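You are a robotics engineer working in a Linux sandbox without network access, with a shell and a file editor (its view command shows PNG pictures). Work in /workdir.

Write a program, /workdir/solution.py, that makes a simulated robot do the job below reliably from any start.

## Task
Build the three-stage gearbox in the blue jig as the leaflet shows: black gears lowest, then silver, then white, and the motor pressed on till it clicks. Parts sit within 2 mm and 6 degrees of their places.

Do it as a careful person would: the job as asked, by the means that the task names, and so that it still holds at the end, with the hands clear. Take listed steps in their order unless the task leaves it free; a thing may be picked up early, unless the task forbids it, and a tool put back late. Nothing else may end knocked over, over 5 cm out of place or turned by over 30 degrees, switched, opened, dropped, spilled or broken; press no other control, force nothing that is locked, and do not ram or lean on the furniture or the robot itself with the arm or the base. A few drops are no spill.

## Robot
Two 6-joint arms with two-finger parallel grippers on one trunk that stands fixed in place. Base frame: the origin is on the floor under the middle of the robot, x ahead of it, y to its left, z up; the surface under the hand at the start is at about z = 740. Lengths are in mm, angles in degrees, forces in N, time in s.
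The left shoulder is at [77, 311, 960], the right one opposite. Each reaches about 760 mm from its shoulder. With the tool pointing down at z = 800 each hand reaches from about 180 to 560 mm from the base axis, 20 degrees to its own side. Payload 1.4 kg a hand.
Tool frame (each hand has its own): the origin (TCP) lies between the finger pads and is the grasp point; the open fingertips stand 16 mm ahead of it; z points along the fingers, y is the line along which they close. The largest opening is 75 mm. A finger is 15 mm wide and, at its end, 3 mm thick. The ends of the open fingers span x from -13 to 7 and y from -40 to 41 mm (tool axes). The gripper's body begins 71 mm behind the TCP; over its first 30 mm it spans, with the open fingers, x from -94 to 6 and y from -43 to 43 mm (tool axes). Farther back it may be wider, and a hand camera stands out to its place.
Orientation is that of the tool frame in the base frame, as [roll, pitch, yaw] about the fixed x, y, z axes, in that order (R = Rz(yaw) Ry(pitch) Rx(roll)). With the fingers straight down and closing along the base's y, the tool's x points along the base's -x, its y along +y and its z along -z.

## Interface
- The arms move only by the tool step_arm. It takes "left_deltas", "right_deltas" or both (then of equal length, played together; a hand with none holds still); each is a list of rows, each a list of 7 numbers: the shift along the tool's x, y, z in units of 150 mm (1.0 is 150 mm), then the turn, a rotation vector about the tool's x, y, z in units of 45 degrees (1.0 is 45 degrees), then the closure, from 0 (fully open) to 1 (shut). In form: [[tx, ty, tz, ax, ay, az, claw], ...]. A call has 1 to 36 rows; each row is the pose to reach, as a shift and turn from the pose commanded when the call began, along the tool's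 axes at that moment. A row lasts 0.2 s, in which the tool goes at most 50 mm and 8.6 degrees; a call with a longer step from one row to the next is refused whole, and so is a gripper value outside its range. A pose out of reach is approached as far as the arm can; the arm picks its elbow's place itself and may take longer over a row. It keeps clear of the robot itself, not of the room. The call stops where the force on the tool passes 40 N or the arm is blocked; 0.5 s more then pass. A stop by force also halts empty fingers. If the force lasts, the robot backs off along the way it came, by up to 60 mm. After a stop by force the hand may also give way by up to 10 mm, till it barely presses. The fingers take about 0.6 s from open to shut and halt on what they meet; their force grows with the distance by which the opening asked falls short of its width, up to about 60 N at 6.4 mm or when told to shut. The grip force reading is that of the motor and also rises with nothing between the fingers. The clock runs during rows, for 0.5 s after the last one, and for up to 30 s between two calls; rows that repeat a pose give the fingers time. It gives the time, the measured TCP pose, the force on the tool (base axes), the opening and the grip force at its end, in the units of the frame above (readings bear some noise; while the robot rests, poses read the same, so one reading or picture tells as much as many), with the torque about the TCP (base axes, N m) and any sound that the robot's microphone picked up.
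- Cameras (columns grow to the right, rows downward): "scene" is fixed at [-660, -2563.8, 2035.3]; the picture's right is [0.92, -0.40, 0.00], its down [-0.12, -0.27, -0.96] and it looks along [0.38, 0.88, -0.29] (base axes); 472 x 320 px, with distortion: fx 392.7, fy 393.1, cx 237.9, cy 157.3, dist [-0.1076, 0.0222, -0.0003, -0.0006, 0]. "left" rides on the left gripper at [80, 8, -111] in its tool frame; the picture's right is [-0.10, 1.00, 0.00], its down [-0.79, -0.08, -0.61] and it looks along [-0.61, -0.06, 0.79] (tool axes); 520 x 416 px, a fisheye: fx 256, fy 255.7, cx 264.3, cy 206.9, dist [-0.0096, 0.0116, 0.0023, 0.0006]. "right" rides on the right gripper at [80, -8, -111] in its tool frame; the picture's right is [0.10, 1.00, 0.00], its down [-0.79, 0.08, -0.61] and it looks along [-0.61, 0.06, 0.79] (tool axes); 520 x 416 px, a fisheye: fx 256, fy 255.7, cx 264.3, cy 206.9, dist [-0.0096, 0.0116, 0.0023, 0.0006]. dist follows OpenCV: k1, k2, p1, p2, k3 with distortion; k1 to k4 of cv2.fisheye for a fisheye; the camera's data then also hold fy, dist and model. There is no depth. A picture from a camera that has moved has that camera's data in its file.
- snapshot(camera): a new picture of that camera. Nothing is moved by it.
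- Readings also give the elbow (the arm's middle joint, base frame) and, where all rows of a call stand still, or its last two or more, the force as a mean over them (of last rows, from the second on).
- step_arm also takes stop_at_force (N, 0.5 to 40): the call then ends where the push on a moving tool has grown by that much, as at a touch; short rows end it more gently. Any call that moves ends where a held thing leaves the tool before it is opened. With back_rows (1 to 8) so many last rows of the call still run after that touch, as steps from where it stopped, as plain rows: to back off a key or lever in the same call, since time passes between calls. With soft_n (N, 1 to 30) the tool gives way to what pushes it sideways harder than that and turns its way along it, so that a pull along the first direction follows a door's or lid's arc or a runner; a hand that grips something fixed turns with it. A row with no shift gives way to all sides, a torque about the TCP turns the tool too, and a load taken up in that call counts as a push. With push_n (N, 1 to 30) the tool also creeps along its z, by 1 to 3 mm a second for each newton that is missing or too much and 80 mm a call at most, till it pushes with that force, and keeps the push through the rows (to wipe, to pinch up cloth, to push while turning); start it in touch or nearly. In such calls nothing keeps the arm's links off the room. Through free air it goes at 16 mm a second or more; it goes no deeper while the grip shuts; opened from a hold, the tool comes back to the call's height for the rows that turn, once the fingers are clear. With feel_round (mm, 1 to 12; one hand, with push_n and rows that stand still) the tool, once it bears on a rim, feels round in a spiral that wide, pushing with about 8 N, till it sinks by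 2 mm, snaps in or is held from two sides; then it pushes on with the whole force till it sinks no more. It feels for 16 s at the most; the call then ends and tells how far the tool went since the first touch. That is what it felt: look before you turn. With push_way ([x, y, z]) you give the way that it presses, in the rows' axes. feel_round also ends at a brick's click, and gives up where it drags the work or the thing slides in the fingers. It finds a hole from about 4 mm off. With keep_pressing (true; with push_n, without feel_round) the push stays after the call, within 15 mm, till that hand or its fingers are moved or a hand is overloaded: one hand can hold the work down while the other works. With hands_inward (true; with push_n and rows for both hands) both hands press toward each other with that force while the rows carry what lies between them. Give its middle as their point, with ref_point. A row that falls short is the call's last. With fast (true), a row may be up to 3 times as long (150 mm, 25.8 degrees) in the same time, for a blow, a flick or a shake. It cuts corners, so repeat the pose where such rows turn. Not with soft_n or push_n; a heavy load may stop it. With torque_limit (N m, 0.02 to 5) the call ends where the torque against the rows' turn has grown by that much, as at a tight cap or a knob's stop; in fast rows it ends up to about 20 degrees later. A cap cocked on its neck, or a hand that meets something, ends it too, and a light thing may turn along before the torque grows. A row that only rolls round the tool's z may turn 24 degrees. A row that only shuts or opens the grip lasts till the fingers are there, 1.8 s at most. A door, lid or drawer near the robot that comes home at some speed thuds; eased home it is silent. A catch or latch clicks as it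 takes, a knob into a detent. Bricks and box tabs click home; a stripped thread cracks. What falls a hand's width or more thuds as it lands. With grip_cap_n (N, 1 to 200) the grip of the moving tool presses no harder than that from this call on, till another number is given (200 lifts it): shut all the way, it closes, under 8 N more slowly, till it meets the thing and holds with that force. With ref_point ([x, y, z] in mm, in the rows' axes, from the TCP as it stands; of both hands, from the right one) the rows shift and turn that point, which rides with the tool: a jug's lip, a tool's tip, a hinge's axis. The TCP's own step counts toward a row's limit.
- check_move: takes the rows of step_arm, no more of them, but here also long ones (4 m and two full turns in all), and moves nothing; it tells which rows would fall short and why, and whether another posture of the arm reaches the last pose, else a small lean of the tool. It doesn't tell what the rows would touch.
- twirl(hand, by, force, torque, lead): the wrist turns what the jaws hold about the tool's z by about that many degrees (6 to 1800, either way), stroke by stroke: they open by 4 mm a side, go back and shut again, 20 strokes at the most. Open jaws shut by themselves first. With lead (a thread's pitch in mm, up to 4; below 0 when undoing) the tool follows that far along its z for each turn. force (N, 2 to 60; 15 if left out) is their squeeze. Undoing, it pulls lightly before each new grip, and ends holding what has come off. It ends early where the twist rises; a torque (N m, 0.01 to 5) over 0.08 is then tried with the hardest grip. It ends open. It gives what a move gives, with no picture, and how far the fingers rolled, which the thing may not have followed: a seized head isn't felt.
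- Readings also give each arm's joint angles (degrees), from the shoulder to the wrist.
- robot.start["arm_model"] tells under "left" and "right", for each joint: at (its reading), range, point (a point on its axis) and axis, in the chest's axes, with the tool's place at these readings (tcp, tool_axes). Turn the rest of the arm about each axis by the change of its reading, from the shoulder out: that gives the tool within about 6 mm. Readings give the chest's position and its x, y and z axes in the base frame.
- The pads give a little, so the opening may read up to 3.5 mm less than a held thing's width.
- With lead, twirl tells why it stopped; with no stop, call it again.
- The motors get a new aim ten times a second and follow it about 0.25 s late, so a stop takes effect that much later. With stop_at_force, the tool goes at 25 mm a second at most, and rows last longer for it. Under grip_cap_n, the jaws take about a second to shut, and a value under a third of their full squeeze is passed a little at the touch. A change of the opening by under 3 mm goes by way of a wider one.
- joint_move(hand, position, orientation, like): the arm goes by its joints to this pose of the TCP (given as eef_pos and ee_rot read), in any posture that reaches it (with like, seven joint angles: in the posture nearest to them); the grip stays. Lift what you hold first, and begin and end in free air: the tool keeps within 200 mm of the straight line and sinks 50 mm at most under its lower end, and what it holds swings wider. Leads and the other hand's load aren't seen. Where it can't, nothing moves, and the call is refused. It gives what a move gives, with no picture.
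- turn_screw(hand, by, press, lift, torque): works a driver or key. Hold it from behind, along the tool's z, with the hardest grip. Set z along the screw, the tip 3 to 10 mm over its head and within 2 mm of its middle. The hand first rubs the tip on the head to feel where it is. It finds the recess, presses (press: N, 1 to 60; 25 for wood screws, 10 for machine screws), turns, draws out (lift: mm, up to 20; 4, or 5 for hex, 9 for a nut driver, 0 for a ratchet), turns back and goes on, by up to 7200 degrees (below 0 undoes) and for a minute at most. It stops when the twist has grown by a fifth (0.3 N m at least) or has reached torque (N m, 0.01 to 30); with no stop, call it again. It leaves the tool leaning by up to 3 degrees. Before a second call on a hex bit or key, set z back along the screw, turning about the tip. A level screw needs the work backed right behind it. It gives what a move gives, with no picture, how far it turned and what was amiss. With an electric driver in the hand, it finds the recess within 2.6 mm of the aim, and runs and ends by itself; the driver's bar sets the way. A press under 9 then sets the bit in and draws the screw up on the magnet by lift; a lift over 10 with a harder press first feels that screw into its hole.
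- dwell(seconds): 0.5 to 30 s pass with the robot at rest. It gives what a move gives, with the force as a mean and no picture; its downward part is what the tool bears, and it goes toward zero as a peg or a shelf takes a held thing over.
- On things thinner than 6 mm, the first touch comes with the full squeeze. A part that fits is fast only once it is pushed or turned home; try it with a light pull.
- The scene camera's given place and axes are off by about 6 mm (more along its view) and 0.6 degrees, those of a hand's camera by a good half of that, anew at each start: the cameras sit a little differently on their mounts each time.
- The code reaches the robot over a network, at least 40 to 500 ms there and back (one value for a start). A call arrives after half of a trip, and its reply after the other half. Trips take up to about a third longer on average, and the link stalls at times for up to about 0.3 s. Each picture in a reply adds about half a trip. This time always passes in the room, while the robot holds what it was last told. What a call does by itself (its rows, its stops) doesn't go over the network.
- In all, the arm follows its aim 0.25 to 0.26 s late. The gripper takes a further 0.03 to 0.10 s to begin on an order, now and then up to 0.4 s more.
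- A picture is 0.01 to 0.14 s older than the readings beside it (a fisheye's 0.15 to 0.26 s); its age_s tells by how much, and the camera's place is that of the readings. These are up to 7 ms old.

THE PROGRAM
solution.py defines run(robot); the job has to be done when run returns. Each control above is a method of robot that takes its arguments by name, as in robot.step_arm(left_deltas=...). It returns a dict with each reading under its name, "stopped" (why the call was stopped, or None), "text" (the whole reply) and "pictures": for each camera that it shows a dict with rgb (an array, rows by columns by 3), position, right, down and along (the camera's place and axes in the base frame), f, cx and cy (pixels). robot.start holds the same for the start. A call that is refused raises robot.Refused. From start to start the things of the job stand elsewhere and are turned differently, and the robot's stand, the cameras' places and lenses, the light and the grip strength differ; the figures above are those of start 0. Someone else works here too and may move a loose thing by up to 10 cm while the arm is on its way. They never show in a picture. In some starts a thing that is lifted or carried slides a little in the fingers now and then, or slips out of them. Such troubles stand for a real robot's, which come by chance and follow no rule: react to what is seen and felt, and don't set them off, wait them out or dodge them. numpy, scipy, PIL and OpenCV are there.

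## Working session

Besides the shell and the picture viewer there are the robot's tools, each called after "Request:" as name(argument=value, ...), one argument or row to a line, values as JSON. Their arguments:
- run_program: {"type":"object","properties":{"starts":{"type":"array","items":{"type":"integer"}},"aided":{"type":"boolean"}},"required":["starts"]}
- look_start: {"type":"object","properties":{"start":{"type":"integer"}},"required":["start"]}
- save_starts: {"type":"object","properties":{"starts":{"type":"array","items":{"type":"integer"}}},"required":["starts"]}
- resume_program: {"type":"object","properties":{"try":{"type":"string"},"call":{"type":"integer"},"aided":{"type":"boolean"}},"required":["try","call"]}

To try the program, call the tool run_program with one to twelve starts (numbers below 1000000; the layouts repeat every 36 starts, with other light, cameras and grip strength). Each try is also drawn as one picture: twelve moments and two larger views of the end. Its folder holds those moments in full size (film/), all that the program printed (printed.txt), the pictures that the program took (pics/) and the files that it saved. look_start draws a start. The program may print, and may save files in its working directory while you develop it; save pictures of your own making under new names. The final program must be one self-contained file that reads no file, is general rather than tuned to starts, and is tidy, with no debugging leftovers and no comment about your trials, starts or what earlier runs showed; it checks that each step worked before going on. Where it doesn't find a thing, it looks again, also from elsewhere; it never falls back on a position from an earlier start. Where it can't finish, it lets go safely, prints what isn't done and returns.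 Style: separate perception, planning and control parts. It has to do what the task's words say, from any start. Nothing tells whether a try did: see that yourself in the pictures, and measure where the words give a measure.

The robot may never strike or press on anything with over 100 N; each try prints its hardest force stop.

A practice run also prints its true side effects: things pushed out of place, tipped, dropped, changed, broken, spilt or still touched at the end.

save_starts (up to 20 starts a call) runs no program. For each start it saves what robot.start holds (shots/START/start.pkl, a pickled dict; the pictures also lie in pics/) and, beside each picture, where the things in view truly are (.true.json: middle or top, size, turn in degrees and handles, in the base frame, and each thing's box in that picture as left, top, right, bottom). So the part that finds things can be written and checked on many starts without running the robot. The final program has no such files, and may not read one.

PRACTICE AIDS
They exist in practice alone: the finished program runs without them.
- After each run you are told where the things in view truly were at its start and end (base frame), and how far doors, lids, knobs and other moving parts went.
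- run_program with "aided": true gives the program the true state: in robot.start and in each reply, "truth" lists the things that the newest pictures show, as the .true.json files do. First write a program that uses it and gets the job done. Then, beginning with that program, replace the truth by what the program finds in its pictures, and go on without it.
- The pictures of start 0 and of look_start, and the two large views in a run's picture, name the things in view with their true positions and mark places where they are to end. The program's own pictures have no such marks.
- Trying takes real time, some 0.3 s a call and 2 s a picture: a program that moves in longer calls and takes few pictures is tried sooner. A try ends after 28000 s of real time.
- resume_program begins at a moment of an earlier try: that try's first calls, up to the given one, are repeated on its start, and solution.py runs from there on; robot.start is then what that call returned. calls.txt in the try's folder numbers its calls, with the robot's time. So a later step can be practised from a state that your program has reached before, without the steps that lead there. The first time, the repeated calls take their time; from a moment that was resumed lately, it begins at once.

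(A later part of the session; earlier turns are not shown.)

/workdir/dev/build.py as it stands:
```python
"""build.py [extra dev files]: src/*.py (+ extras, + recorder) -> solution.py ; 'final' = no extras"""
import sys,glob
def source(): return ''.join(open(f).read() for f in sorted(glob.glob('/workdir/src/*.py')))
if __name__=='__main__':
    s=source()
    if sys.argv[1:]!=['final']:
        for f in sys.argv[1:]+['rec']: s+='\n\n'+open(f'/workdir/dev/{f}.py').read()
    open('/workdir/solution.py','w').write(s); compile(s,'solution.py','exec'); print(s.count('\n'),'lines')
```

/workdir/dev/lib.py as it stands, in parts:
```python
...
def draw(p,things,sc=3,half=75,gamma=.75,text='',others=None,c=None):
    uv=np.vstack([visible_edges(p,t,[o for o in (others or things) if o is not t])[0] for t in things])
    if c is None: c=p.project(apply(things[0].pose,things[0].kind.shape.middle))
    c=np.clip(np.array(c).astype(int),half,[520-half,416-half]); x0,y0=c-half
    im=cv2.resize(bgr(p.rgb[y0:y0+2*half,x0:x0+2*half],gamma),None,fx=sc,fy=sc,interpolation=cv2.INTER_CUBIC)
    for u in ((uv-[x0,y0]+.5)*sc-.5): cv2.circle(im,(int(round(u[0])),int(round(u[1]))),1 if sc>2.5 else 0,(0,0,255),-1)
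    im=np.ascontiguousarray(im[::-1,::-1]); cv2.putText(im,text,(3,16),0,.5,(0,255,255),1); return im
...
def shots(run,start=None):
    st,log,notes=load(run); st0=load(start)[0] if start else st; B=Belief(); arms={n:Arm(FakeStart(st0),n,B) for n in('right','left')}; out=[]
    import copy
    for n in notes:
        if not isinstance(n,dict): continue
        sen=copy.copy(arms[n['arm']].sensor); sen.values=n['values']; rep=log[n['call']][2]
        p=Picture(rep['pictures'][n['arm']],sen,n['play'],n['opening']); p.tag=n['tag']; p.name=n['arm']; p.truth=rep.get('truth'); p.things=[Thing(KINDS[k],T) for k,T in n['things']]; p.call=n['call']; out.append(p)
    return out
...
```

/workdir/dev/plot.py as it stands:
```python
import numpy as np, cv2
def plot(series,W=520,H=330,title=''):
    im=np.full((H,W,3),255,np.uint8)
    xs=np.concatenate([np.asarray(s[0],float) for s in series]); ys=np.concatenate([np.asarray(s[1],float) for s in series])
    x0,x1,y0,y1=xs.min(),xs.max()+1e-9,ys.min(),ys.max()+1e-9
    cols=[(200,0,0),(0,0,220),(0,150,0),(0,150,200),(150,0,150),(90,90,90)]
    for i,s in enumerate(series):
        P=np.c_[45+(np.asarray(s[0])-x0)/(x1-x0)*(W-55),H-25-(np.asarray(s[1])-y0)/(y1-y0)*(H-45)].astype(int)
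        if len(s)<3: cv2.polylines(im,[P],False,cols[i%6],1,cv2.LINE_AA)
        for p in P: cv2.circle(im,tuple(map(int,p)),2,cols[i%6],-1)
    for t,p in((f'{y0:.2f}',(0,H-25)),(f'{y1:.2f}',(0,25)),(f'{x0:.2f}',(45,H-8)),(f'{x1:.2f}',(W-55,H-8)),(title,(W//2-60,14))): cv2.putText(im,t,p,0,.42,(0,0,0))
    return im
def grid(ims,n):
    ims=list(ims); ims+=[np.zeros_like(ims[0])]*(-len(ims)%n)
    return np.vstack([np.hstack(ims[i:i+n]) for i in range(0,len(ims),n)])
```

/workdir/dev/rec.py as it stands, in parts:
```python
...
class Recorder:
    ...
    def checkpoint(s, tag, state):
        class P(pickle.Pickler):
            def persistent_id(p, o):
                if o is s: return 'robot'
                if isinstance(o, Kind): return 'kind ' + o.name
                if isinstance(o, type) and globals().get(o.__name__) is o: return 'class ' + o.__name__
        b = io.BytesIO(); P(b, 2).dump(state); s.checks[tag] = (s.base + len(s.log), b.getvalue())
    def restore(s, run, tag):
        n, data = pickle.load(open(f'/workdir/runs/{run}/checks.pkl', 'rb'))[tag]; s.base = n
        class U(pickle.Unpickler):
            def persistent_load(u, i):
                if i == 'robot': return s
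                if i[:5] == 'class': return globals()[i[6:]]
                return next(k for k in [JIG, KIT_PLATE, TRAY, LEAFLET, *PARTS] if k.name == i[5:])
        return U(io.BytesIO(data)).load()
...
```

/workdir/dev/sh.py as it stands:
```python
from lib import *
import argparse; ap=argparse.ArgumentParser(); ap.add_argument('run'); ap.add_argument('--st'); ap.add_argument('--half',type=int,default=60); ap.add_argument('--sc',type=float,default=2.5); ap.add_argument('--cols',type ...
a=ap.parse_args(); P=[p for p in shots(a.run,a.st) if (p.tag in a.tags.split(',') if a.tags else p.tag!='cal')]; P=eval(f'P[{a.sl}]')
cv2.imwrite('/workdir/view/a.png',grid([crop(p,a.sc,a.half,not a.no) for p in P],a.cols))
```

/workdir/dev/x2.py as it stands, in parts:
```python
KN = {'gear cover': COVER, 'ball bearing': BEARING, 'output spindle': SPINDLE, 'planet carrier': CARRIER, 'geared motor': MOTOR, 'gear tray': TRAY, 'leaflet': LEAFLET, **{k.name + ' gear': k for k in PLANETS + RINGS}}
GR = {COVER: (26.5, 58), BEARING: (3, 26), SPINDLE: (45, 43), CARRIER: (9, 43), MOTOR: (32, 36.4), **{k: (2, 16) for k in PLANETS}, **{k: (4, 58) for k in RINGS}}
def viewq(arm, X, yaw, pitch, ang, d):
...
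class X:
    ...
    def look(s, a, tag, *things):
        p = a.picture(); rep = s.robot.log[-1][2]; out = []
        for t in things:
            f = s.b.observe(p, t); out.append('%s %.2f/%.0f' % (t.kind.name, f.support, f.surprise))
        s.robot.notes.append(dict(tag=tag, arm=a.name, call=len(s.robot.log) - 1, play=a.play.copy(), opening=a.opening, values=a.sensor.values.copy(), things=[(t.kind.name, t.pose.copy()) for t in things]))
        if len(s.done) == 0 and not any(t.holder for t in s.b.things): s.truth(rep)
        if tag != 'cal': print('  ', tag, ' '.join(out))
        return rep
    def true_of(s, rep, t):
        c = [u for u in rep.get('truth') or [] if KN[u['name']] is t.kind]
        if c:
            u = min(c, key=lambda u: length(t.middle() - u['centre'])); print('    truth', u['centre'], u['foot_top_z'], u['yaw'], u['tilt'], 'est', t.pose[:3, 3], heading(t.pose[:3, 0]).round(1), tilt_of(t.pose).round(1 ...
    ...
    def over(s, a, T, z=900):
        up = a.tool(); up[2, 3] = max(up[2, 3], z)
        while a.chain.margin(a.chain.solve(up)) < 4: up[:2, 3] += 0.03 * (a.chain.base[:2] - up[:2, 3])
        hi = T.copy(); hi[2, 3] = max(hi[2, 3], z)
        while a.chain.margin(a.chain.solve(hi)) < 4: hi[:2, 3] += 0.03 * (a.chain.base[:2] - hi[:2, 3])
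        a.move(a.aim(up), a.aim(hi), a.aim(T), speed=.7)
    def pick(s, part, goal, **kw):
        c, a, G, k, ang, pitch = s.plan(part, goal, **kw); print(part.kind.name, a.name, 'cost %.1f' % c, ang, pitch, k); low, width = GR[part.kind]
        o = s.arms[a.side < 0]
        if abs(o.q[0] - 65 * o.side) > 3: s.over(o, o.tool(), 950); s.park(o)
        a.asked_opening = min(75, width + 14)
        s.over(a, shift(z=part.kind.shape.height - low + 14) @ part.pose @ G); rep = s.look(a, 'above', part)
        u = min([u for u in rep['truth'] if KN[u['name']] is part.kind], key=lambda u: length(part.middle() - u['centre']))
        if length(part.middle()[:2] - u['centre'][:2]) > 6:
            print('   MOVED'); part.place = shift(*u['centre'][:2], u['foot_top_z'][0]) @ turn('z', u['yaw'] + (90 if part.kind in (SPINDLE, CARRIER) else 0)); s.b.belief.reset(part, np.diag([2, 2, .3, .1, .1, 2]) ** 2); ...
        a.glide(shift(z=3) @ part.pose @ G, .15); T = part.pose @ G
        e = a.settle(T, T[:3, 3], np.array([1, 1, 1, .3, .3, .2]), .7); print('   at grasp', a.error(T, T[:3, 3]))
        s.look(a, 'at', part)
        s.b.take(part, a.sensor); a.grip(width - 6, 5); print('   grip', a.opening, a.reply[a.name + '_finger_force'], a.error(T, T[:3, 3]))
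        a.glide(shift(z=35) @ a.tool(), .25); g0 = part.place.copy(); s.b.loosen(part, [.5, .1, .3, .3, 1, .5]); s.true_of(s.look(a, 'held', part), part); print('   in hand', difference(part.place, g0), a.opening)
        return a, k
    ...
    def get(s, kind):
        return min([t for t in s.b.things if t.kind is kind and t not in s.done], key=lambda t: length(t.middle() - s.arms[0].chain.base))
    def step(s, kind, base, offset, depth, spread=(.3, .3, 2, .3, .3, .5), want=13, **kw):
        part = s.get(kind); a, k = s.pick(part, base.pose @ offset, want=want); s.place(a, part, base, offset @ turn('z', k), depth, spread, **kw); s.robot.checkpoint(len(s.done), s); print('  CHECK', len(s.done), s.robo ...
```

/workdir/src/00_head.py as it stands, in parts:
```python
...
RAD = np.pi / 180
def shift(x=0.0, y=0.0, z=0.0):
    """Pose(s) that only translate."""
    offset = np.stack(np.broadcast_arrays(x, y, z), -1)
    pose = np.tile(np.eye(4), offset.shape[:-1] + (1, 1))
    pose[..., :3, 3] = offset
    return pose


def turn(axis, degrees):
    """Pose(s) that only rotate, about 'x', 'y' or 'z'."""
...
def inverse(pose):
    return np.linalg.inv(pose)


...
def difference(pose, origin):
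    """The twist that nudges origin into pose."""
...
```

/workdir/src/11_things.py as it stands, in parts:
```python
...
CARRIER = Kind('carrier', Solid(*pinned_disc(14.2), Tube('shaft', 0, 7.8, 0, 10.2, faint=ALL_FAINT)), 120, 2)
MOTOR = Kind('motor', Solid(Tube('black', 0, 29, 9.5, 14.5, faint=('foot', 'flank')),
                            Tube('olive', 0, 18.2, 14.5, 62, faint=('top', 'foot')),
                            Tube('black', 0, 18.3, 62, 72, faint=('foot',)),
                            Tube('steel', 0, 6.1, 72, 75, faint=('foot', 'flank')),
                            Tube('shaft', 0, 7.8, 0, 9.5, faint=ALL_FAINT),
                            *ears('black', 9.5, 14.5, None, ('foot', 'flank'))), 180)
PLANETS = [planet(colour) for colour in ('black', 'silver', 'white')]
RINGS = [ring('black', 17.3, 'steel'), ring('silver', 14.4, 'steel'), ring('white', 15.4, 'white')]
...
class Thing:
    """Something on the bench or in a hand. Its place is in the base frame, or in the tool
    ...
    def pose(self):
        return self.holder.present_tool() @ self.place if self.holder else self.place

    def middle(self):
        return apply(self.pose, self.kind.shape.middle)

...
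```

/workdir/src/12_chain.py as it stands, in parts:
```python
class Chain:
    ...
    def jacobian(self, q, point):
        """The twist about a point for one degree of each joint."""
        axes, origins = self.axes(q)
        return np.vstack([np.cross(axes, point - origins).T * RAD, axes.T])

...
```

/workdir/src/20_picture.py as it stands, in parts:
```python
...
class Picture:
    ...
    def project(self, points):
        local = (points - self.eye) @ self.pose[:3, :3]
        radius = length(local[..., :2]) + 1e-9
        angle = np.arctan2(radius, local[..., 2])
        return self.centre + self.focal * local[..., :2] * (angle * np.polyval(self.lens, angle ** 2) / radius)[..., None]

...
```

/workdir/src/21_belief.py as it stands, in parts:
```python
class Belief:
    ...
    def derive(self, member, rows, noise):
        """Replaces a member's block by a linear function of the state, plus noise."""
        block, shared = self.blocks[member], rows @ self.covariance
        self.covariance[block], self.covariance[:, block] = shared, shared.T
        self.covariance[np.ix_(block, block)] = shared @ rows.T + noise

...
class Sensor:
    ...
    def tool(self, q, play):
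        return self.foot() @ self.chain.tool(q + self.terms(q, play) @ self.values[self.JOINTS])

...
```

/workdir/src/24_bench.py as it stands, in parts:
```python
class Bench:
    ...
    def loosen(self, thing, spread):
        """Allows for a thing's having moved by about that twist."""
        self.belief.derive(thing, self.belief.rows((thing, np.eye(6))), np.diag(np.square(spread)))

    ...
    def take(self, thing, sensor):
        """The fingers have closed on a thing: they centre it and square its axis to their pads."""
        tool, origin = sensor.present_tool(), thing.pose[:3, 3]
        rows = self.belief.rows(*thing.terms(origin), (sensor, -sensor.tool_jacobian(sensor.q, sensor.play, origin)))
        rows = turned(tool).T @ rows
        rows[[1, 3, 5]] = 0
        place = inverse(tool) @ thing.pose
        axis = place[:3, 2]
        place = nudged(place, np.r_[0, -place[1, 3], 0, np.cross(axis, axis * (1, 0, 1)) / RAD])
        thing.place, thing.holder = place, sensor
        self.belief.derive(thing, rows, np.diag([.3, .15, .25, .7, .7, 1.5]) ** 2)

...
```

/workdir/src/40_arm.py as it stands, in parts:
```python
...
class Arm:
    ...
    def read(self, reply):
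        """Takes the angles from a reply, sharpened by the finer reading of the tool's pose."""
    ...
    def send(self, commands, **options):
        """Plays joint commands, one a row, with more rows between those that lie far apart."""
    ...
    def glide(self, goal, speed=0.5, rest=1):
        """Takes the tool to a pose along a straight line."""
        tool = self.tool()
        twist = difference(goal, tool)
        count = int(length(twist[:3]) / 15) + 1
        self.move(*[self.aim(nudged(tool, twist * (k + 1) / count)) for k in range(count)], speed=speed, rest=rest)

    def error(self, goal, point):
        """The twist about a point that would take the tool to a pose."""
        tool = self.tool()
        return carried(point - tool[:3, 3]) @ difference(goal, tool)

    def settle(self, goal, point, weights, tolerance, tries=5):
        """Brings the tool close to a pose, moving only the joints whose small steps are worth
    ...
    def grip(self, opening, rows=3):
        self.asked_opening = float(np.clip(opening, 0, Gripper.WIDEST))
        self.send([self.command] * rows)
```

View /workdir/view/a.png

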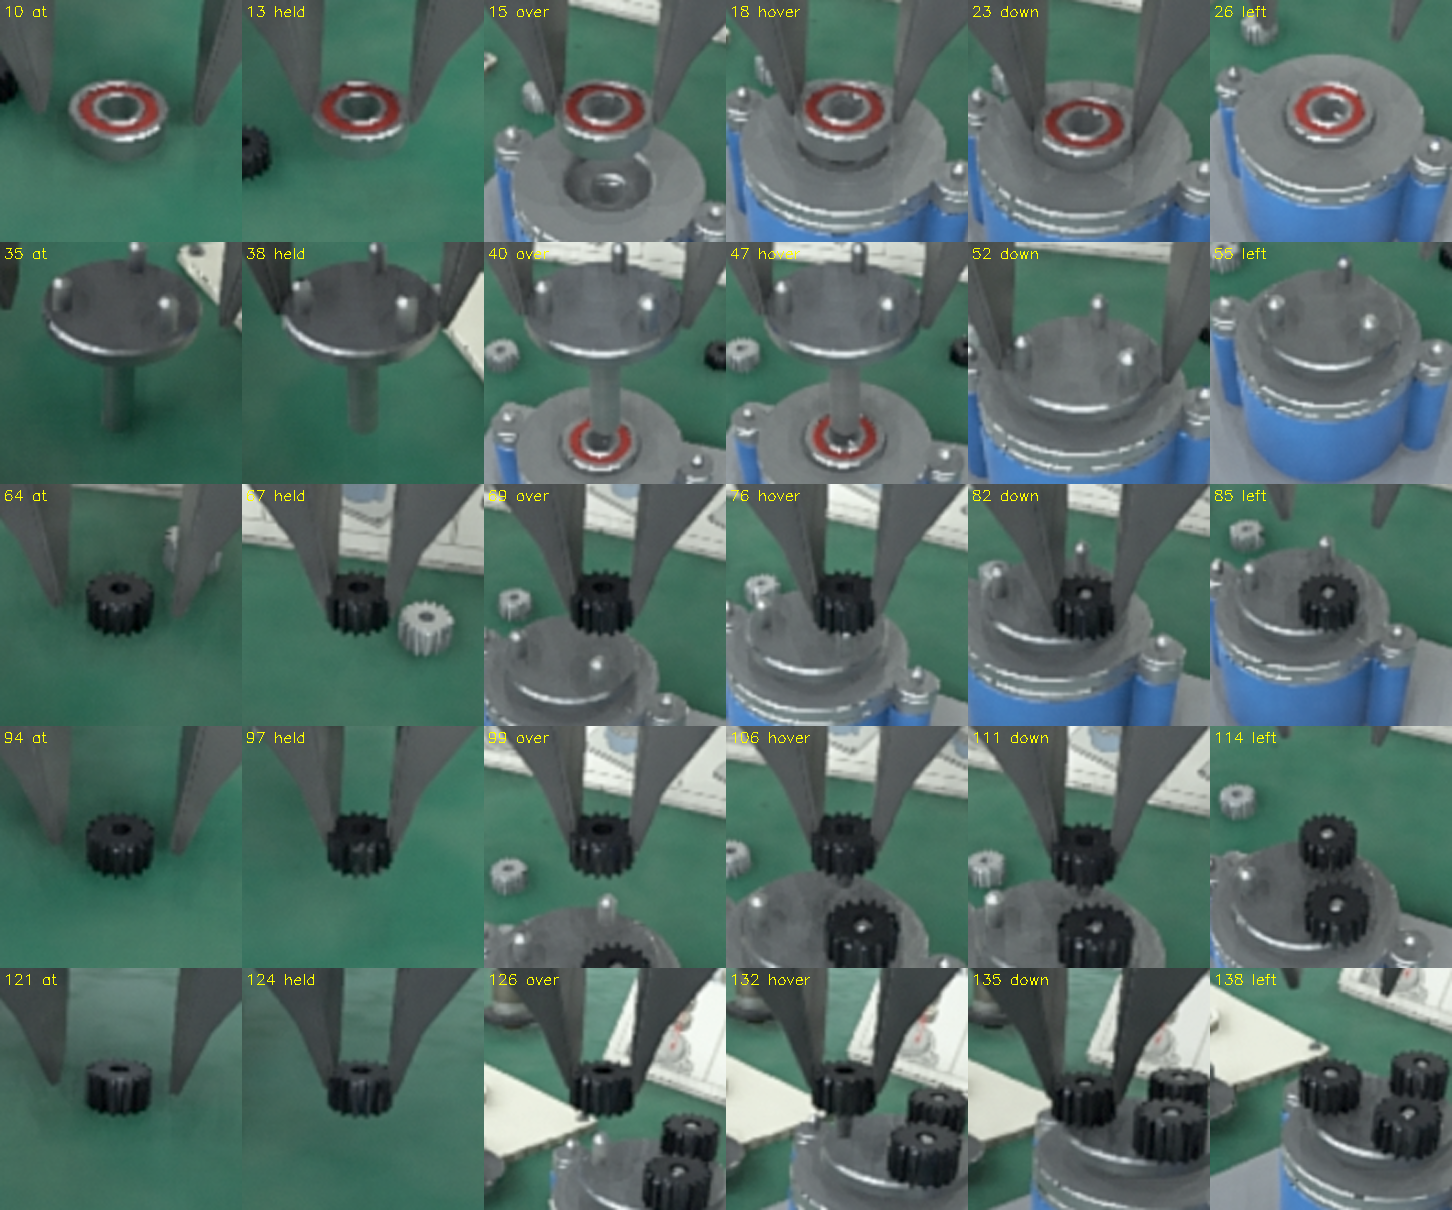

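```bash
cd /workdir; cat > dev/y.py <<'EOF'
def run(robot):
    s = robot.restore('015_start14', 6); cover = s.done[0]
    r = s.step(RINGS[0], s.jig, shift(z=56), 5.5, spread=(.3, .3, .5, .3, .3, .5))
    c = s.step(CARRIER, s.jig, shift(z=64.5) @ turn('z', -90), 9.5, spread=(.6, .6, 1, .5, .5, 3))
    for k in range(3): s.step(PLANETS[1], c, turn('z', 120 * k) @ shift(16, 0, 14.5), 9.5)
    r = s.step(RINGS[1], s.jig, shift(z=74), 5.5, spread=(.3, .3, .5, .3, .3, .5))
EOF
sed -i 's/CARRIER: (9, 43)/CARRIER: (10, 43)/' dev/x2.py; sed -i "s/^    def step(s, kind/    def step(s, kind/; s/part = s.get(kind); a, k/print('----'); part = s.get(kind); a, k/" dev/x2.py
sed -i "s/if len(s.done) == 0 and not any(t.holder for t in s.b.things): s.truth(rep)/s.truth(rep)/" dev/x2.py
python3 dev/build.py x2 y
```

```text
1078 lines
```

Request:
resume_program(
  try="015_start14",
  call=195,
  aided=true,
)

```text
start 14: the program ran to its end; ended at 620 s after 168 calls; force stops 0; side effects: none; picture: runs/016_start14/film.png
truly, at the start (base frame, mm): gear cover middle [391.0, -92.0, 759.0], turned 180.0 degrees; ball bearing middle [455.0, -546.0, 744.0], turned -111.0 degrees; output spindle middle [310.0, 154.0, 770.0], turned -158.0 degrees; black planet gear middle [592.0, -184.0, 745.0], turned -171.0 degrees; black planet gear middle [648.0, -420.0, 745.0], turned 30.0 degrees; black planet gear middle [529.0, -591.0, 745.0], turned -5.0 degrees; black ring gear middle [337.0, 5.0, 752.0], turned 80.0 degrees; planet carrier middle [292.0, -149.0, 752.0], turned -147.0 degrees; silver planet gear middle [624.0, -198.0, 745.0], turned -98.0 degrees; silver planet gear middle [557.0, -70.0, 745.0], turned 16.0 degrees; silver planet gear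 middle [681.0, -596.0, 745.0], turned 117.0 degrees; silver ring gear middle [312.0, -521.0, 750.0], turned -88.0 degrees; planet carrier middle [476.0, -38.0, 752.0], turned -70.0 degrees; white planet gear middle [435.0, -246.0, 745.0], turned -21.0 degrees; white planet gear middle [541.0, -235.0, 745.0], turned 7.0 degrees; white planet gear middle [389.0, -326.0, 749.0], turned 1.0 degrees
truly, at the end (base frame, mm): gear cover middle [475.0, -150.0, 781.0], turned 90.0 degrees; black ring gear middle [476.0, -150.0, 808.0], turned 90.0 degrees; planet carrier middle [476.0, -151.0, 817.0], turned 148.0 degrees; silver planet gear middle [491.0, -151.0, 824.0], turned -105.0 degrees; silver planet gear middle [426.0, -260.0, 745.0], turned 74.0 degrees; silver planet gear middle [468.0, -137.0, 824.0], turned 121.0 degrees; silver ring gear middle [476.0, -150.0, 824.0], turned -90.0 degrees; planet carrier middle [476.0, -38.0, 752.0], turned -70.0 degrees; white planet gear middle [401.0, -254.0, 745.0], turned -148.0 degrees; white planet gear middle [541.0, -235.0, 745.0], turned 7.0 degrees; white planet gear middle [389.0, -326.0, 749.0], turned 1.0 degrees; white ring gear middle [277.0, -354.0, 750.0], turned 69.0 degrees; geared motor middle [659.0, 173.0, 778.0], turned -46.0 degrees; gear tray middle [462.0, -387.0, 746.0], turned -86.0 degrees; leaflet middle [762.0, -156.0, 873.0], turned -87.0 degrees
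ilver planet 0.70/3
   at grasp [ 1.74 -0.75  2.93 -0.33 -1.21 -0.31]
   at silver planet 0.78/1
   grip 13.9 32.6 [ 1.77 -0.1   3.54 -0.31 -1.19 -0.01]
   held silver planet 0.59/6
    truth [684.0, -598.0, 784.0] [779.0, 789.0] 117.0 1 est [ 683.32 -597.78  780.33] 116.6 2.1
   in hand [-0.04  0.   -0.83 -0.02 -1.31  0.07] 13.9
   over jig 0.96/6 black ring 0.69/11 carrier 0.64/14 silver planet 0.39/1 silver planet 0.58/10 silver planet 0.71/3
   hover jig 0.92/5 black ring 0.73/13 carrier 0.58/15 silver planet 0.42/3 silver planet 0.86/3 silver planet 0.69/3
   e [-0.1   0.17  2.06  0.69 -0.38 -0.65]
   e [ 0.14  0.04 -1.81 -0.32  0.08  0.56]
   down [ 0.39  0.57 -2.26  0.35 -0.43 -0.09] [-0.4  0.1  3.6] [ 0.22  0.94  0.89 -1.2  -0.43 -0.48] None None
   down [-0.42 -1.71 -1.14  0.1   0.33 -0.16] [-1.4  0.1  7.3] [ 0.05  1.84  0.94 -1.49 -0.71  0.97] None None
   down 
    truth [470.0, -136.0, 824.0] [819.0, 829.0] 122.0 0 est [ 467.1  -133.44  818.8 ] 121.7 0.2
   left jig 0.97/2 black ring 0.65/9 carrier 0.66/16 silver planet 0.31/4 silver planet 0.54/3 silver planet 0.78/11
    truth [470.0, -136.0, 824.0] [819.0, 829.0] 123.0 0 est [ 466.91 -134.28  819.73] 121.4 0.2
  CHECK 11 335
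----
silver ring right cost 2.1 50 13 180
   above silver ring 0.85/12
   at grasp [-0.13  0.01  0.94 -0.02  0.17  0.15]
   at silver ring 0.82/9
   grip 56.8 42.0 [-0.05 -0.13  1.38 -0.08  0.09 -0.06]
   held silver ring 0.84/1
    truth [314.0, -521.0, 786.0] [775.0, 796.0] -87.0 0 est [ 314.37 -521.19  776.32] -86.9 0.8
   in hand [-0.09  0.17 -0.22  0.11 -0.54  0.15] 56.8
   over jig 0.85/6 carrier 0.57/2 silver planet 0.29/2 silver planet 0.43/4 silver planet 0.51/1 silver ring 0.80/6
   hover jig 0.89/3 carrier 0.46/6 silver planet 0.20/3 silver planet 0.39/6 silver planet 0.54/12 silver ring 0.79/14
   e [ 2.31  0.35  3.66  0.11 -0.17 -0.63]
   e [ 1.63  0.7  -1.9   0.06  0.23  0.18]
   down [ 0.22 -0.88 -1.79 -0.19 -0.15 -0.35] [-11.5  -3.1  -0.8] [-0.12  0.89 -1.31 -0.77 -0.33 -0.31] None None
   down [ 0.51 -0.81 -1.16 -0.18 -0.2  -0.12] [4.  2.9 6.7] [-0.14  1.27  1.38 -1.8   0.92  0.86] None None
   down 
    truth [476.0, -150.0, 825.0] [814.0, 836.0] -90.0 1 est [ 475.78 -148.62  815.1 ] -89.6 0.3
   left jig 0.91/8 carrier 0.41/5 silver planet 0.36/14 silver planet 0.56/19 silver planet 0.47/9 silver ring 0.77/20
    truth [476.0, -150.0, 824.0] [814.0, 834.0] -90.0 0 est [ 476.72 -148.71  814.41] -89.5 0.6
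  CHECK 12 363
calls 168 pics 42 real 609 cpu 15
```

```bash
cd /workdir; grep -v "^   \(at\|over\|above\|e \|in hand\)" runs/016_start14/printed.txt | cut -c1-130 | head -52; cd dev; python3 sh.py 016_start14 --st 013_start14 --half 55 --sc 2.2 --cols 6 --no --tags at,held,over,hover,down,left
```

```text
----
black ring right cost 0.4 310 13 0
   grip 56.8 41.5 [-0.86 -1.3  -1.72 -0.3   0.58  1.53]
   held black ring 0.75/2
    truth [333.0, 3.0, 783.0] [771.0, 795.0] 81.0 1 est [333.47   4.49 771.64] 81.0 0.8
   hover jig 0.90/1 spindle 0.65/1 black planet 0.34/1 black planet 0.22/2 black planet 0.26/1 black ring 0.58/2
   down [ 0.91  0.45 -0.98  0.2  -0.04 -0.14] [ 0.7 -0.1  2.7] [ 0.18  1.09  0.29 -0.52  0.28 -0.41] None None
   down [ 0.79  0.44 -0.7   0.15 -0.01 -0.17] [3.2 0.8 6. ] [ 0.14  1.57  0.78 -1.45 -0.56  0.66] None None
   down 
    truth [475.0, -150.0, 808.0] [796.0, 821.0] 90.0 1 est [ 475.28 -149.43  796.66] 90.5 0.2
   left jig 0.89/1 spindle 0.47/2 black planet 0.30/0 black planet 0.29/1 black planet 0.24/0 black ring 0.65/8
    truth [475.0, -150.0, 808.0] [796.0, 819.0] 90.0 0 est [ 475.97 -149.23  795.82] 90.4 0.5
  CHECK 7 226
----
carrier right cost 41.0 130 20 240
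   grip 41.4 31.2 [ 0.57 -0.11  1.52 -0.13  0.12 -0.22]
   held carrier 0.71/15
    truth [294.0, -145.0, 791.0] [779.0, 803.0] -141.0 1 est [ 293.95 -146.48  779.63] -52.7 0.9
   hover jig 0.94/5 black planet 0.47/8 black planet 0.00/inf black planet 0.43/1 black ring 0.64/8 carrier 0.69/3
   down [-0.16  0.06 -9.96 -0.03  0.21 -0.19] [-0.5  0.5  5.3] [-0.08  1.61  0.96 -1.58  0.7  -0.31] None None
   down [-2.04 -1.22 -9.1  -0.16  0.73  0.02] [-0.4 -0.8  9. ] [-0.18  2.24  1.52 -2.27  0.45  0.52] None None
   down 
    truth [481.0, -149.0, 825.0] [813.0, 838.0] 152.0 1 est [ 478.15 -147.81  813.56] -119.7 0.7
   left jig 0.96/1 black planet 0.48/1 black planet 0.00/inf black planet 0.35/4 black ring 0.77/3 carrier 0.70/9
    truth [473.0, -150.0, 817.0] [805.0, 828.0] 152.0 0 est [ 475.19 -148.94  802.41] -119.7 0.5
  CHECK 8 258
----
silver planet right cost 21.5 0 20 140
   grip 13.7 32.8 [ 0.69  0.23 -1.1  -0.28 -0.13  1.18]
   held silver planet 0.89/1
    truth [555.0, -70.0, 778.0] [773.0, 783.0] 16.0 0 est [555.2  -70.   773.27] 15.9 0.8
   hover jig 0.96/4 black planet 0.00/inf black planet 0.00/inf black ring 0.69/1 carrier 0.57/5 silver planet 0.78/0
   down [ -1.13  -0.37 -11.11   0.13   0.39  -0.21] [0.1 0.  6.9] [-0.17  1.82  1.07 -1.64 -0.85 -0.5 ] None None
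   down [ -1.96  -0.83 -10.55  -0.18   0.61   0.11] [ 2.9  0.9 11.8] [-0.19  2.55  1.64 -2.63 -0.73  0.62] None None
   down 
    truth [470.0, -163.0, 833.0] [828.0, 838.0] 21.0 0 est [ 469.25 -162.21  828.06] 20.8 0.3
   left jig 0.96/1 black planet 0.00/inf black planet 0.00/inf black ring 0.74/3 carrier 0.72/14 silver planet 0.49/5
    truth [475.0, -159.0, 827.0] [818.0, 835.0] -61.0 90 est [ 466.98 -163.03  820.86] 21.2 0.7
  CHECK 9 284
----
silver planet right cost 23.8 110 27 260
   grip 13.5 31.2 [ 0.58  0.19 -1.74  0.66  0.02  0.74]
   held silver planet 0.79/2
    truth [623.0, -200.0, 776.0] [771.0, 781.0] -99.0 0 est [ 622.7  -199.9   771.09] -98.3 1.0
   hover jig 0.96/1 black planet 0.00/inf black ring 0.73/3 carrier 0.68/7 silver planet 0.37/0 silver planet 0.78/4
   down [ 1.01  0.35 -3.45  0.01 -0.49 -0.09] [ 0.2 -1.   2.4] [ 0.37  1.04  0.95 -1.39  0.85  0.8 ] None None
   down [-0.63 -0.31 -1.46 -0.19  0.18  0.13] [ 1.4 -0.9  5.9] [ 0.4   1.77  1.02 -1.62  0.68  0.66] None None
   down 
    truth [492.0, -148.0, 824.0] [819.0, 829.0] -99.0 2 est [ 491.06 -148.28  819.17] -98.6 0.4
   left jig 0.96/0 black planet 0.00/inf black ring 0.74/1 carrier 0.67/27 silver planet 0.40/1 silver planet 0.70/2
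    truth [492.0, -148.0, 824.0] [819.0, 829.0] -99.0 0 est [ 490.45 -148.41  820.09] -98.3 0.3
  CHECK 10 304
```

View /workdir/view/a.png

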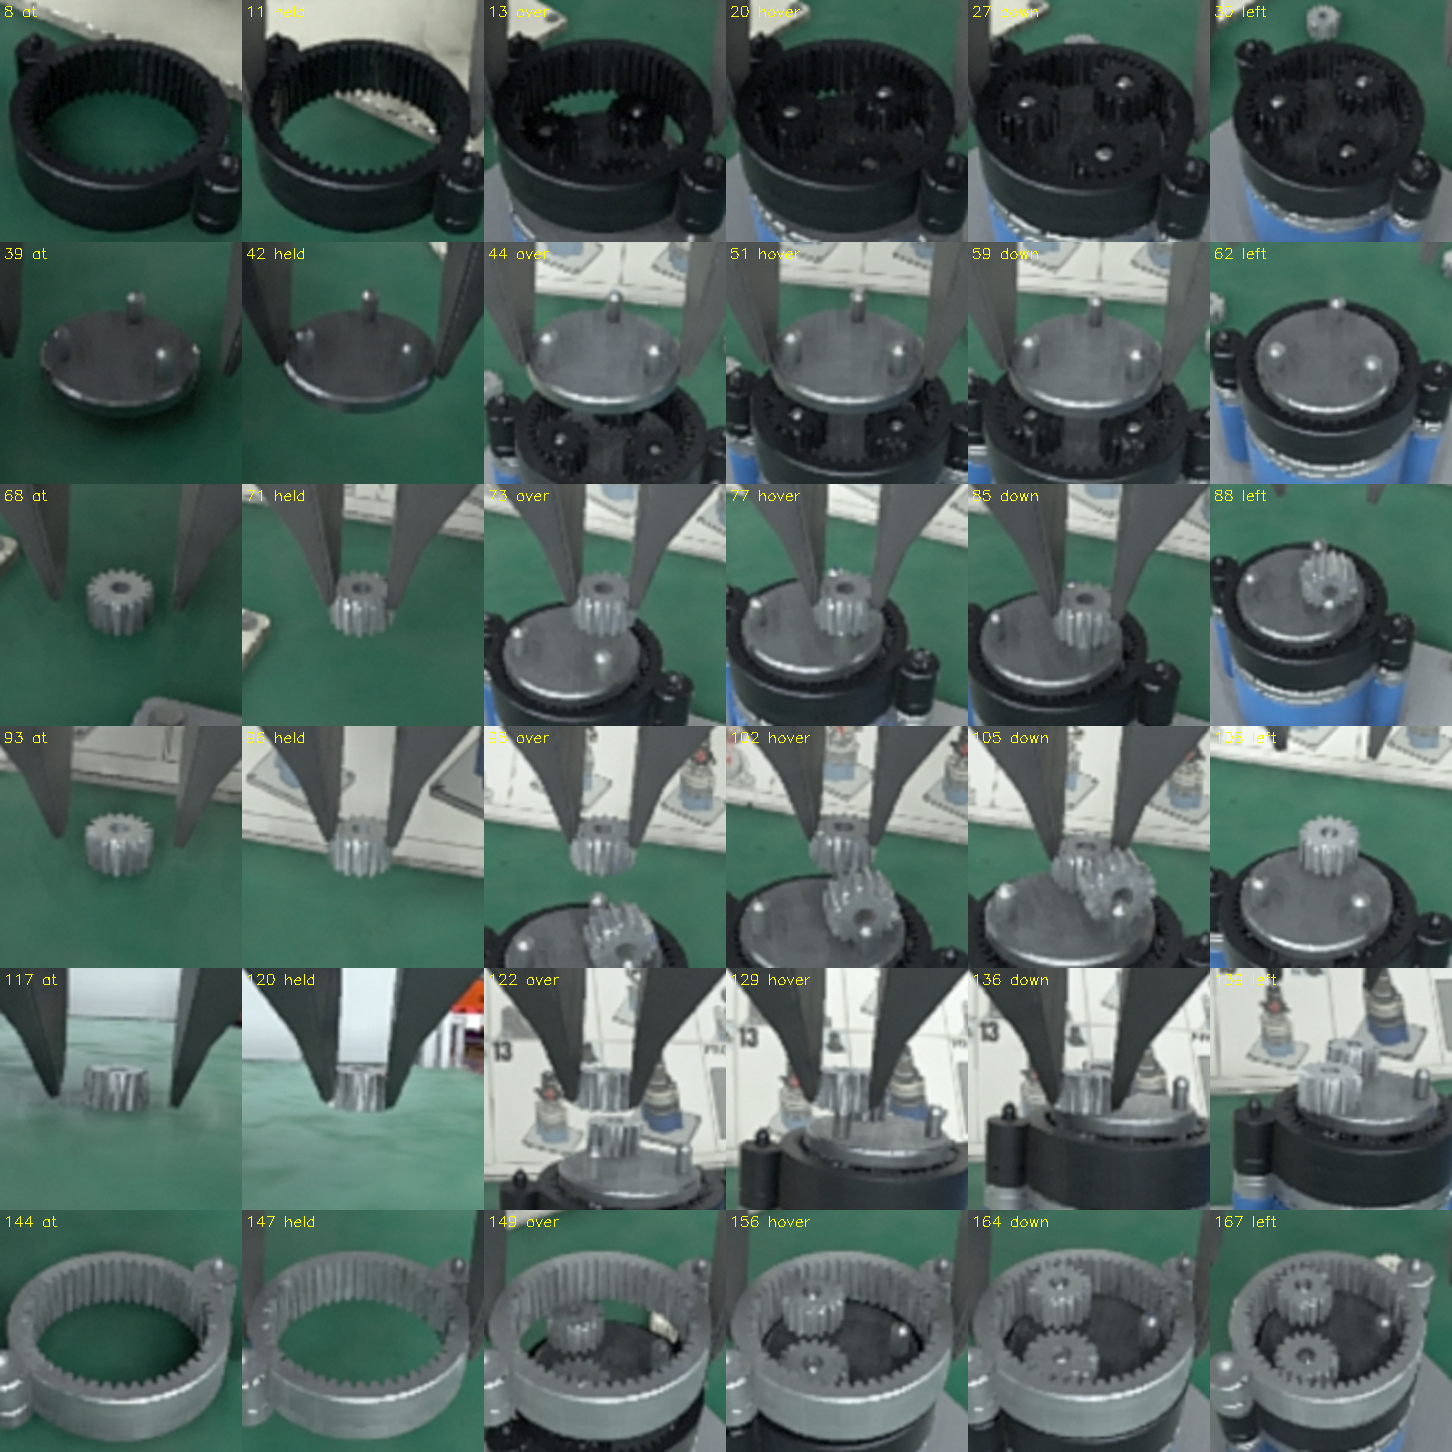

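```bash
cd /workdir/dev
cat > v1.py <<'EOF'
from lib import *
P={p.call:p for p in shots('016_start14','013_start14')}; ims=[]
for c in (39,42,44,51,59,62):
    p=P[c]; ctr=P[42].project(P[42].things[-1].middle()) if c!=62 else p.project(p.things[-1].middle())
    ims.append(draw(p,p.things[-1:] or [Thing(PLANETS[0],shift(z=-999))],5,50,.75,str(c),c=ctr))
    if p.things: print(c,difference(inverse(p.tool)@p.things[-1].pose,inverse(P[42].tool)@P[42].things[-1].pose))
cv2.imwrite('/workdir/view/a.png',grid(ims,3))
EOF
python3 v1.py
```

```text
39 [ 1.65 -0.31  0.17  1.14 -0.04  3.74]
42 [0. 0. 0. 0. 0. 0.]
44 [ 0.69  0.36 -0.27  0.16 -0.04  0.1 ]
51 [ 0.17  1.   -0.41  0.12 -0.21 -0.1 ]
62 [19.99 -0.59 37.08  0.23  1.42 -0.32]
```

View /workdir/view/a.png

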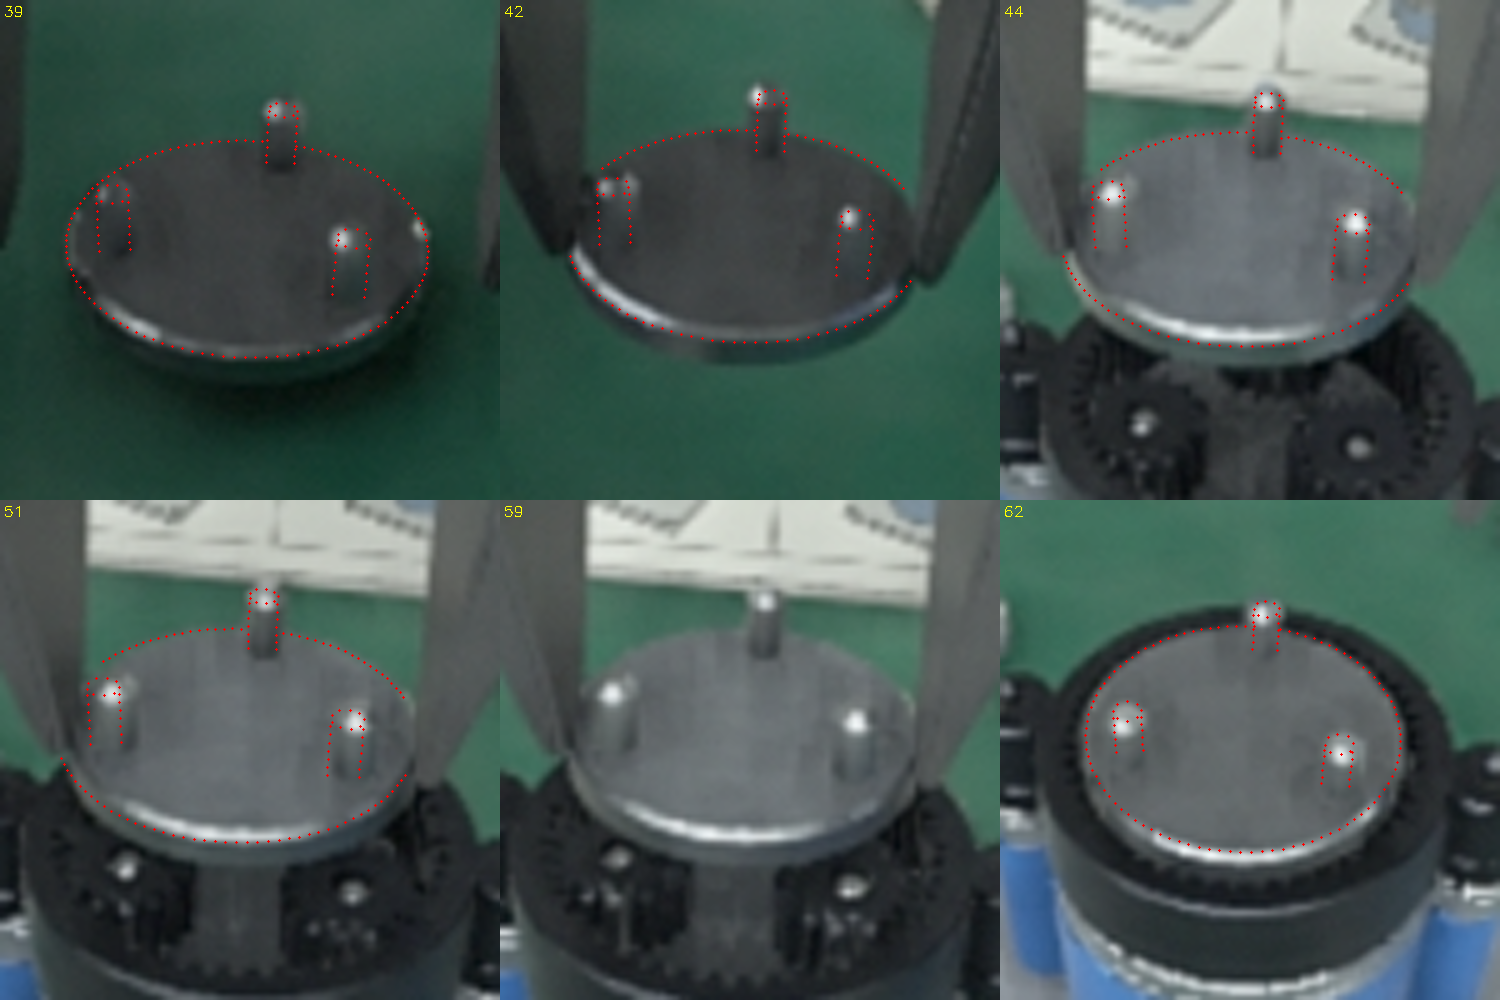

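```bash
cd /workdir; cat > dev/y.py <<'EOF'
def run(robot):
    s = robot.restore('016_start14', 12)
    c = s.step(CARRIER, s.jig, shift(z=79.5) @ turn('z', -90), 9.5, spread=(.6, .6, .3, .5, .5, 3), press=0)
    for k in range(2): s.step(PLANETS[2], c, turn('z', 120 * k) @ shift(16, 0, 14.5), 9.5, press=-2)
    r = s.step(RINGS[2], s.jig, shift(z=89), 5.5, spread=(.3, .3, .5, .3, .3, .5))
    part = s.get(MOTOR); off = shift(z=105 - 10); a, k = s.pick(part, s.jig.pose @ off); off = off @ turn('z', k)
    goal = lambda up: shift(0, 0, up) @ s.jig.pose @ off @ inverse(part.place); pt = lambda: part.pose[:3, 3]
    s.over(a, goal(24), 940); s.look(a, 'over', s.jig, r, part); W = np.array([1, 1, .25, .3, .3, .5])
    a.glide(goal(14), .12); a.settle(goal(13), pt(), W, .45); s.look(a, 'hover', s.jig, r, part); a.settle(goal(13), pt(), W, .35); print('   e', a.error(goal(13), pt()))
    robot.checkpoint('m', (s, a, part, off)); print('CHECK m', robot.checks['m'][0])
    for up in (6, 0):
        a.glide(goal(up), .04); print('   down', a.error(goal(0), pt()), np.array(a.reply[a.name + '_force']), a.command - a.q, a.reply['stopped'], a.reply.get('sound'))
    s.true_of(s.look(a, 'down'), part)
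    for n in range(8):
        J = a.chain.jacobian(a.q, pt()); a.send([a.command + np.array([0, 80, 80, 10, 10, 10.]).clip(80 * np.eye(6)[0]) ** -1 * (J[2] * -3 / 1000 / RAD) / RAD * f for f in (.5, 1, 1)])
        print('   press', a.error(goal(0), pt()), np.array(a.reply[a.name + '_force']), a.command - a.q, a.reply['stopped'], a.reply.get('sound'), [k for k in a.reply if 'ound' in k])
        if a.reply['stopped']: break
    print(a.reply['text']); s.true_of(s.look(a, 'down'), part)
    a.grip(60); a.glide(shift(z=60) @ a.tool(), .25); s.true_of(s.look(a, 'left'), part)
EOF
python3 - <<'EOF'
p='/workdir/dev/x2.py'; s=open(p).read()
s=s.replace("s.b.take(part, a.sensor); a.grip(width - 6, 5); print(","a.grip(width - 6, 5); s.b.take(part, a.sensor); print(").replace("s.b.loosen(part, [.5, .1, .3, .3, 1, .5]); ","")
open(p,'w').write(s)
p='/workdir/src/24_bench.py'; s=open(p).read()
s=s.replace('''        self.belief.derive(thing, rows, np.diag([.3, .15, .25, .7, .7, 1.5]) ** 2)''','''        level = np.cross((0, 1, 0), tool[2, :3])
        noise = np.diag([.15, .15, .15, .5, 1, .5]) ** 2
        noise[:3, :3] += 2 ** 2 * np.outer(level, level)
        noise[3:, 3:] += 4 ** 2 * np.outer(axis, axis)
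        self.belief.derive(thing, rows, noise)''')
open(p,'w').write(s)
EOF
python3 dev/build.py x2 y
```

```text
1095 lines
```

Request:
resume_program(
  try="016_start14",
  call=363,
  aided=true,
)

```text
start 14: the program ran to its end; ended at 882 s after 161 calls; force stops 0; side effects: none; picture: runs/017_start14/film.png
truly, at the start (base frame, mm): gear cover middle [391.0, -92.0, 759.0], turned 180.0 degrees; ball bearing middle [455.0, -546.0, 744.0], turned -111.0 degrees; output spindle middle [310.0, 154.0, 770.0], turned -158.0 degrees; black planet gear middle [592.0, -184.0, 745.0], turned -171.0 degrees; black planet gear middle [648.0, -420.0, 745.0], turned 30.0 degrees; black planet gear middle [529.0, -591.0, 745.0], turned -5.0 degrees; black ring gear middle [337.0, 5.0, 752.0], turned 80.0 degrees; planet carrier middle [292.0, -149.0, 752.0], turned -147.0 degrees; silver planet gear middle [624.0, -198.0, 745.0], turned -98.0 degrees; silver planet gear middle [557.0, -70.0, 745.0], turned 16.0 degrees; silver planet gear middle [681.0, -596.0, 745.0], turned 117.0 degrees; silver ring gear middle [312.0, -521.0, 750.0], turned -88.0 degrees; planet carrier middle [476.0, -38.0, 752.0], turned -70.0 degrees; white planet gear middle [435.0, -246.0, 745.0], turned -21.0 degrees; white planet gear middle [541.0, -235.0, 745.0], turned 7.0 degrees; white planet gear middle [389.0, -326.0, 749.0], turned 1.0 degrees
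truly, at the end (base frame, mm): black ring gear middle [476.0, -150.0, 808.0], turned 90.0 degrees; silver planet gear middle [426.0, -260.0, 745.0], turned 74.0 degrees; silver ring gear middle [476.0, -149.0, 824.0], turned -90.0 degrees; white planet gear middle [541.0, -235.0, 745.0], turned 7.0 degrees; white ring gear middle [277.0, -354.0, 750.0], turned 69.0 degrees; geared motor middle [475.0, -152.0, 873.0], turned -89.0 degrees; leaflet middle [762.0, -156.0, 873.0], turned -87.0 degrees; gear tray middle [462.0, -387.0, 746.0], turned -86.0 degrees
75 -0.38 -0.04  1.09 -0.34  0.52]
   held motor 0.70/4
    truth [644.0, 176.0, 783.0] [741.0, 825.0] -46.0 4 est [641.49 178.55 746.34] -45.5 4.4
   in hand [-0.4   0.02  0.31 -0.69  0.26  0.2 ] 37.1
   over jig 0.87/3 white ring 0.37/11 motor 0.64/8
   hover jig 0.87/2 white ring 0.38/13 motor 0.65/3
   e [ 3.9  -3.8   2.5  -0.15 -1.6  -0.15]
CHECK m 512
   down [ 3.22 -3.99 -0.79 -0.69 -0.88  0.28] [-7.7  9.   0.1] [-0.36  1.1  -0.08 -2.12 -1.01  0.37] None None
   down [ 0.48 -1.4  -0.65 -0.18 -0.21 -0.06] [ 2.2 -2.3  4.3] [-0.29  1.39  0.57 -2.2  -0.64 -0.52] None None
   down 
    truth [476.0, -149.0, 873.0] [835.0, 911.0] -90.0 0 est [ 476.14 -148.03  835.56] -89.8 0.3
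   press [ 0.37 -0.79  0.29 -0.11 -0.15 -0.01] [ 5.  -4.5  9.3] [-0.26  2.59  1.26  0.3  -0.77 -0.57] None None []
   press [ 0.76 -0.98  1.96 -0.25 -0.23 -0.12] [-7.   8.6  8.2] [-0.21  3.74  2.01  2.67 -0.75 -0.5 ] None None []
   press [ 1.34 -0.91  2.88 -0.16 -0.15 -0.09] [-1.1  1.  12.4] [-0.16  5.24  2.14  5.56 -0.86 -0.52] None None []
   press [ 1.71 -1.2   4.2  -0.32 -0.21 -0.09] [ 2.  -1.4 14.8] [-0.13  6.4   2.95  7.84 -0.89 -0.57] None None []
   press [-0.29 -0.99  0.34  0.09  0.07 -0.3 ] [0.  0.3 2.6] [-0.27  7.99  3.82 10.28 -1.01 -0.5 ] stopped in row 3 (left hand): the arm was blocked; the commanded pose is now the measured one None []
clock: 876.5
left_eef_pos: [467.1, -146.6, 890.2]
left_ee_rot: [-175.4, 42.1, 133.0]
left_force: [0.0, 0.3, 2.6]
left_wrist_torque: [0.16, -0.03, 0.08]
left_gripper_width: 37.0
left_finger_force: 52.3
left_joint angles: [46.3, 51.1, 0.0, 59.1, 27.8, 85.0, -0.5]
left_elbow: [214.3, 136.4, 1125.0]
right_eef_pos: [197.5, -595.1, 994.0]
right_ee_rot: [-179.8, -1.0, 115.3]
right_force: [0.1, 0.3, 0.5]
right_wrist_torque: [-0.03, -0.02, 0.02]
right_gripper_width: 64.4
right_finger_force: 0.2
right_joint angles: [-64.9, 23.0, 0.0, 73.8, 84.2, 90.2, -0.2]
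right_elbow: [112.2, -410.5, 1204.3]
left joints allow a turn about the tool's z of: [120.0, -120.0]
chest position: [-0.2, 0.1, 960.1]
chest axes: [[1.0, 0.0, 0.0001], [0.0, 1.0, -0.0001], [-0.0001, 0.0001, 1.0]]
head pan, tilt: [-10.7, 60.3]
stops so far: 1
stopped in row 3 (left hand): the arm was blocked; the commanded pose is now the measured one
   down 
    truth [477.0, -150.0, 873.0] [834.0, 911.0] -89.0 0 est [ 476.9  -148.44  834.57] -89.5 0.1
   left 
    truth [475.0, -152.0, 873.0] [832.0, 913.0] -89.0 2 est [ 497.65 -166.62 1012.54] -91.2 20.4
calls 161 pics 37 real 347 cpu 14
```

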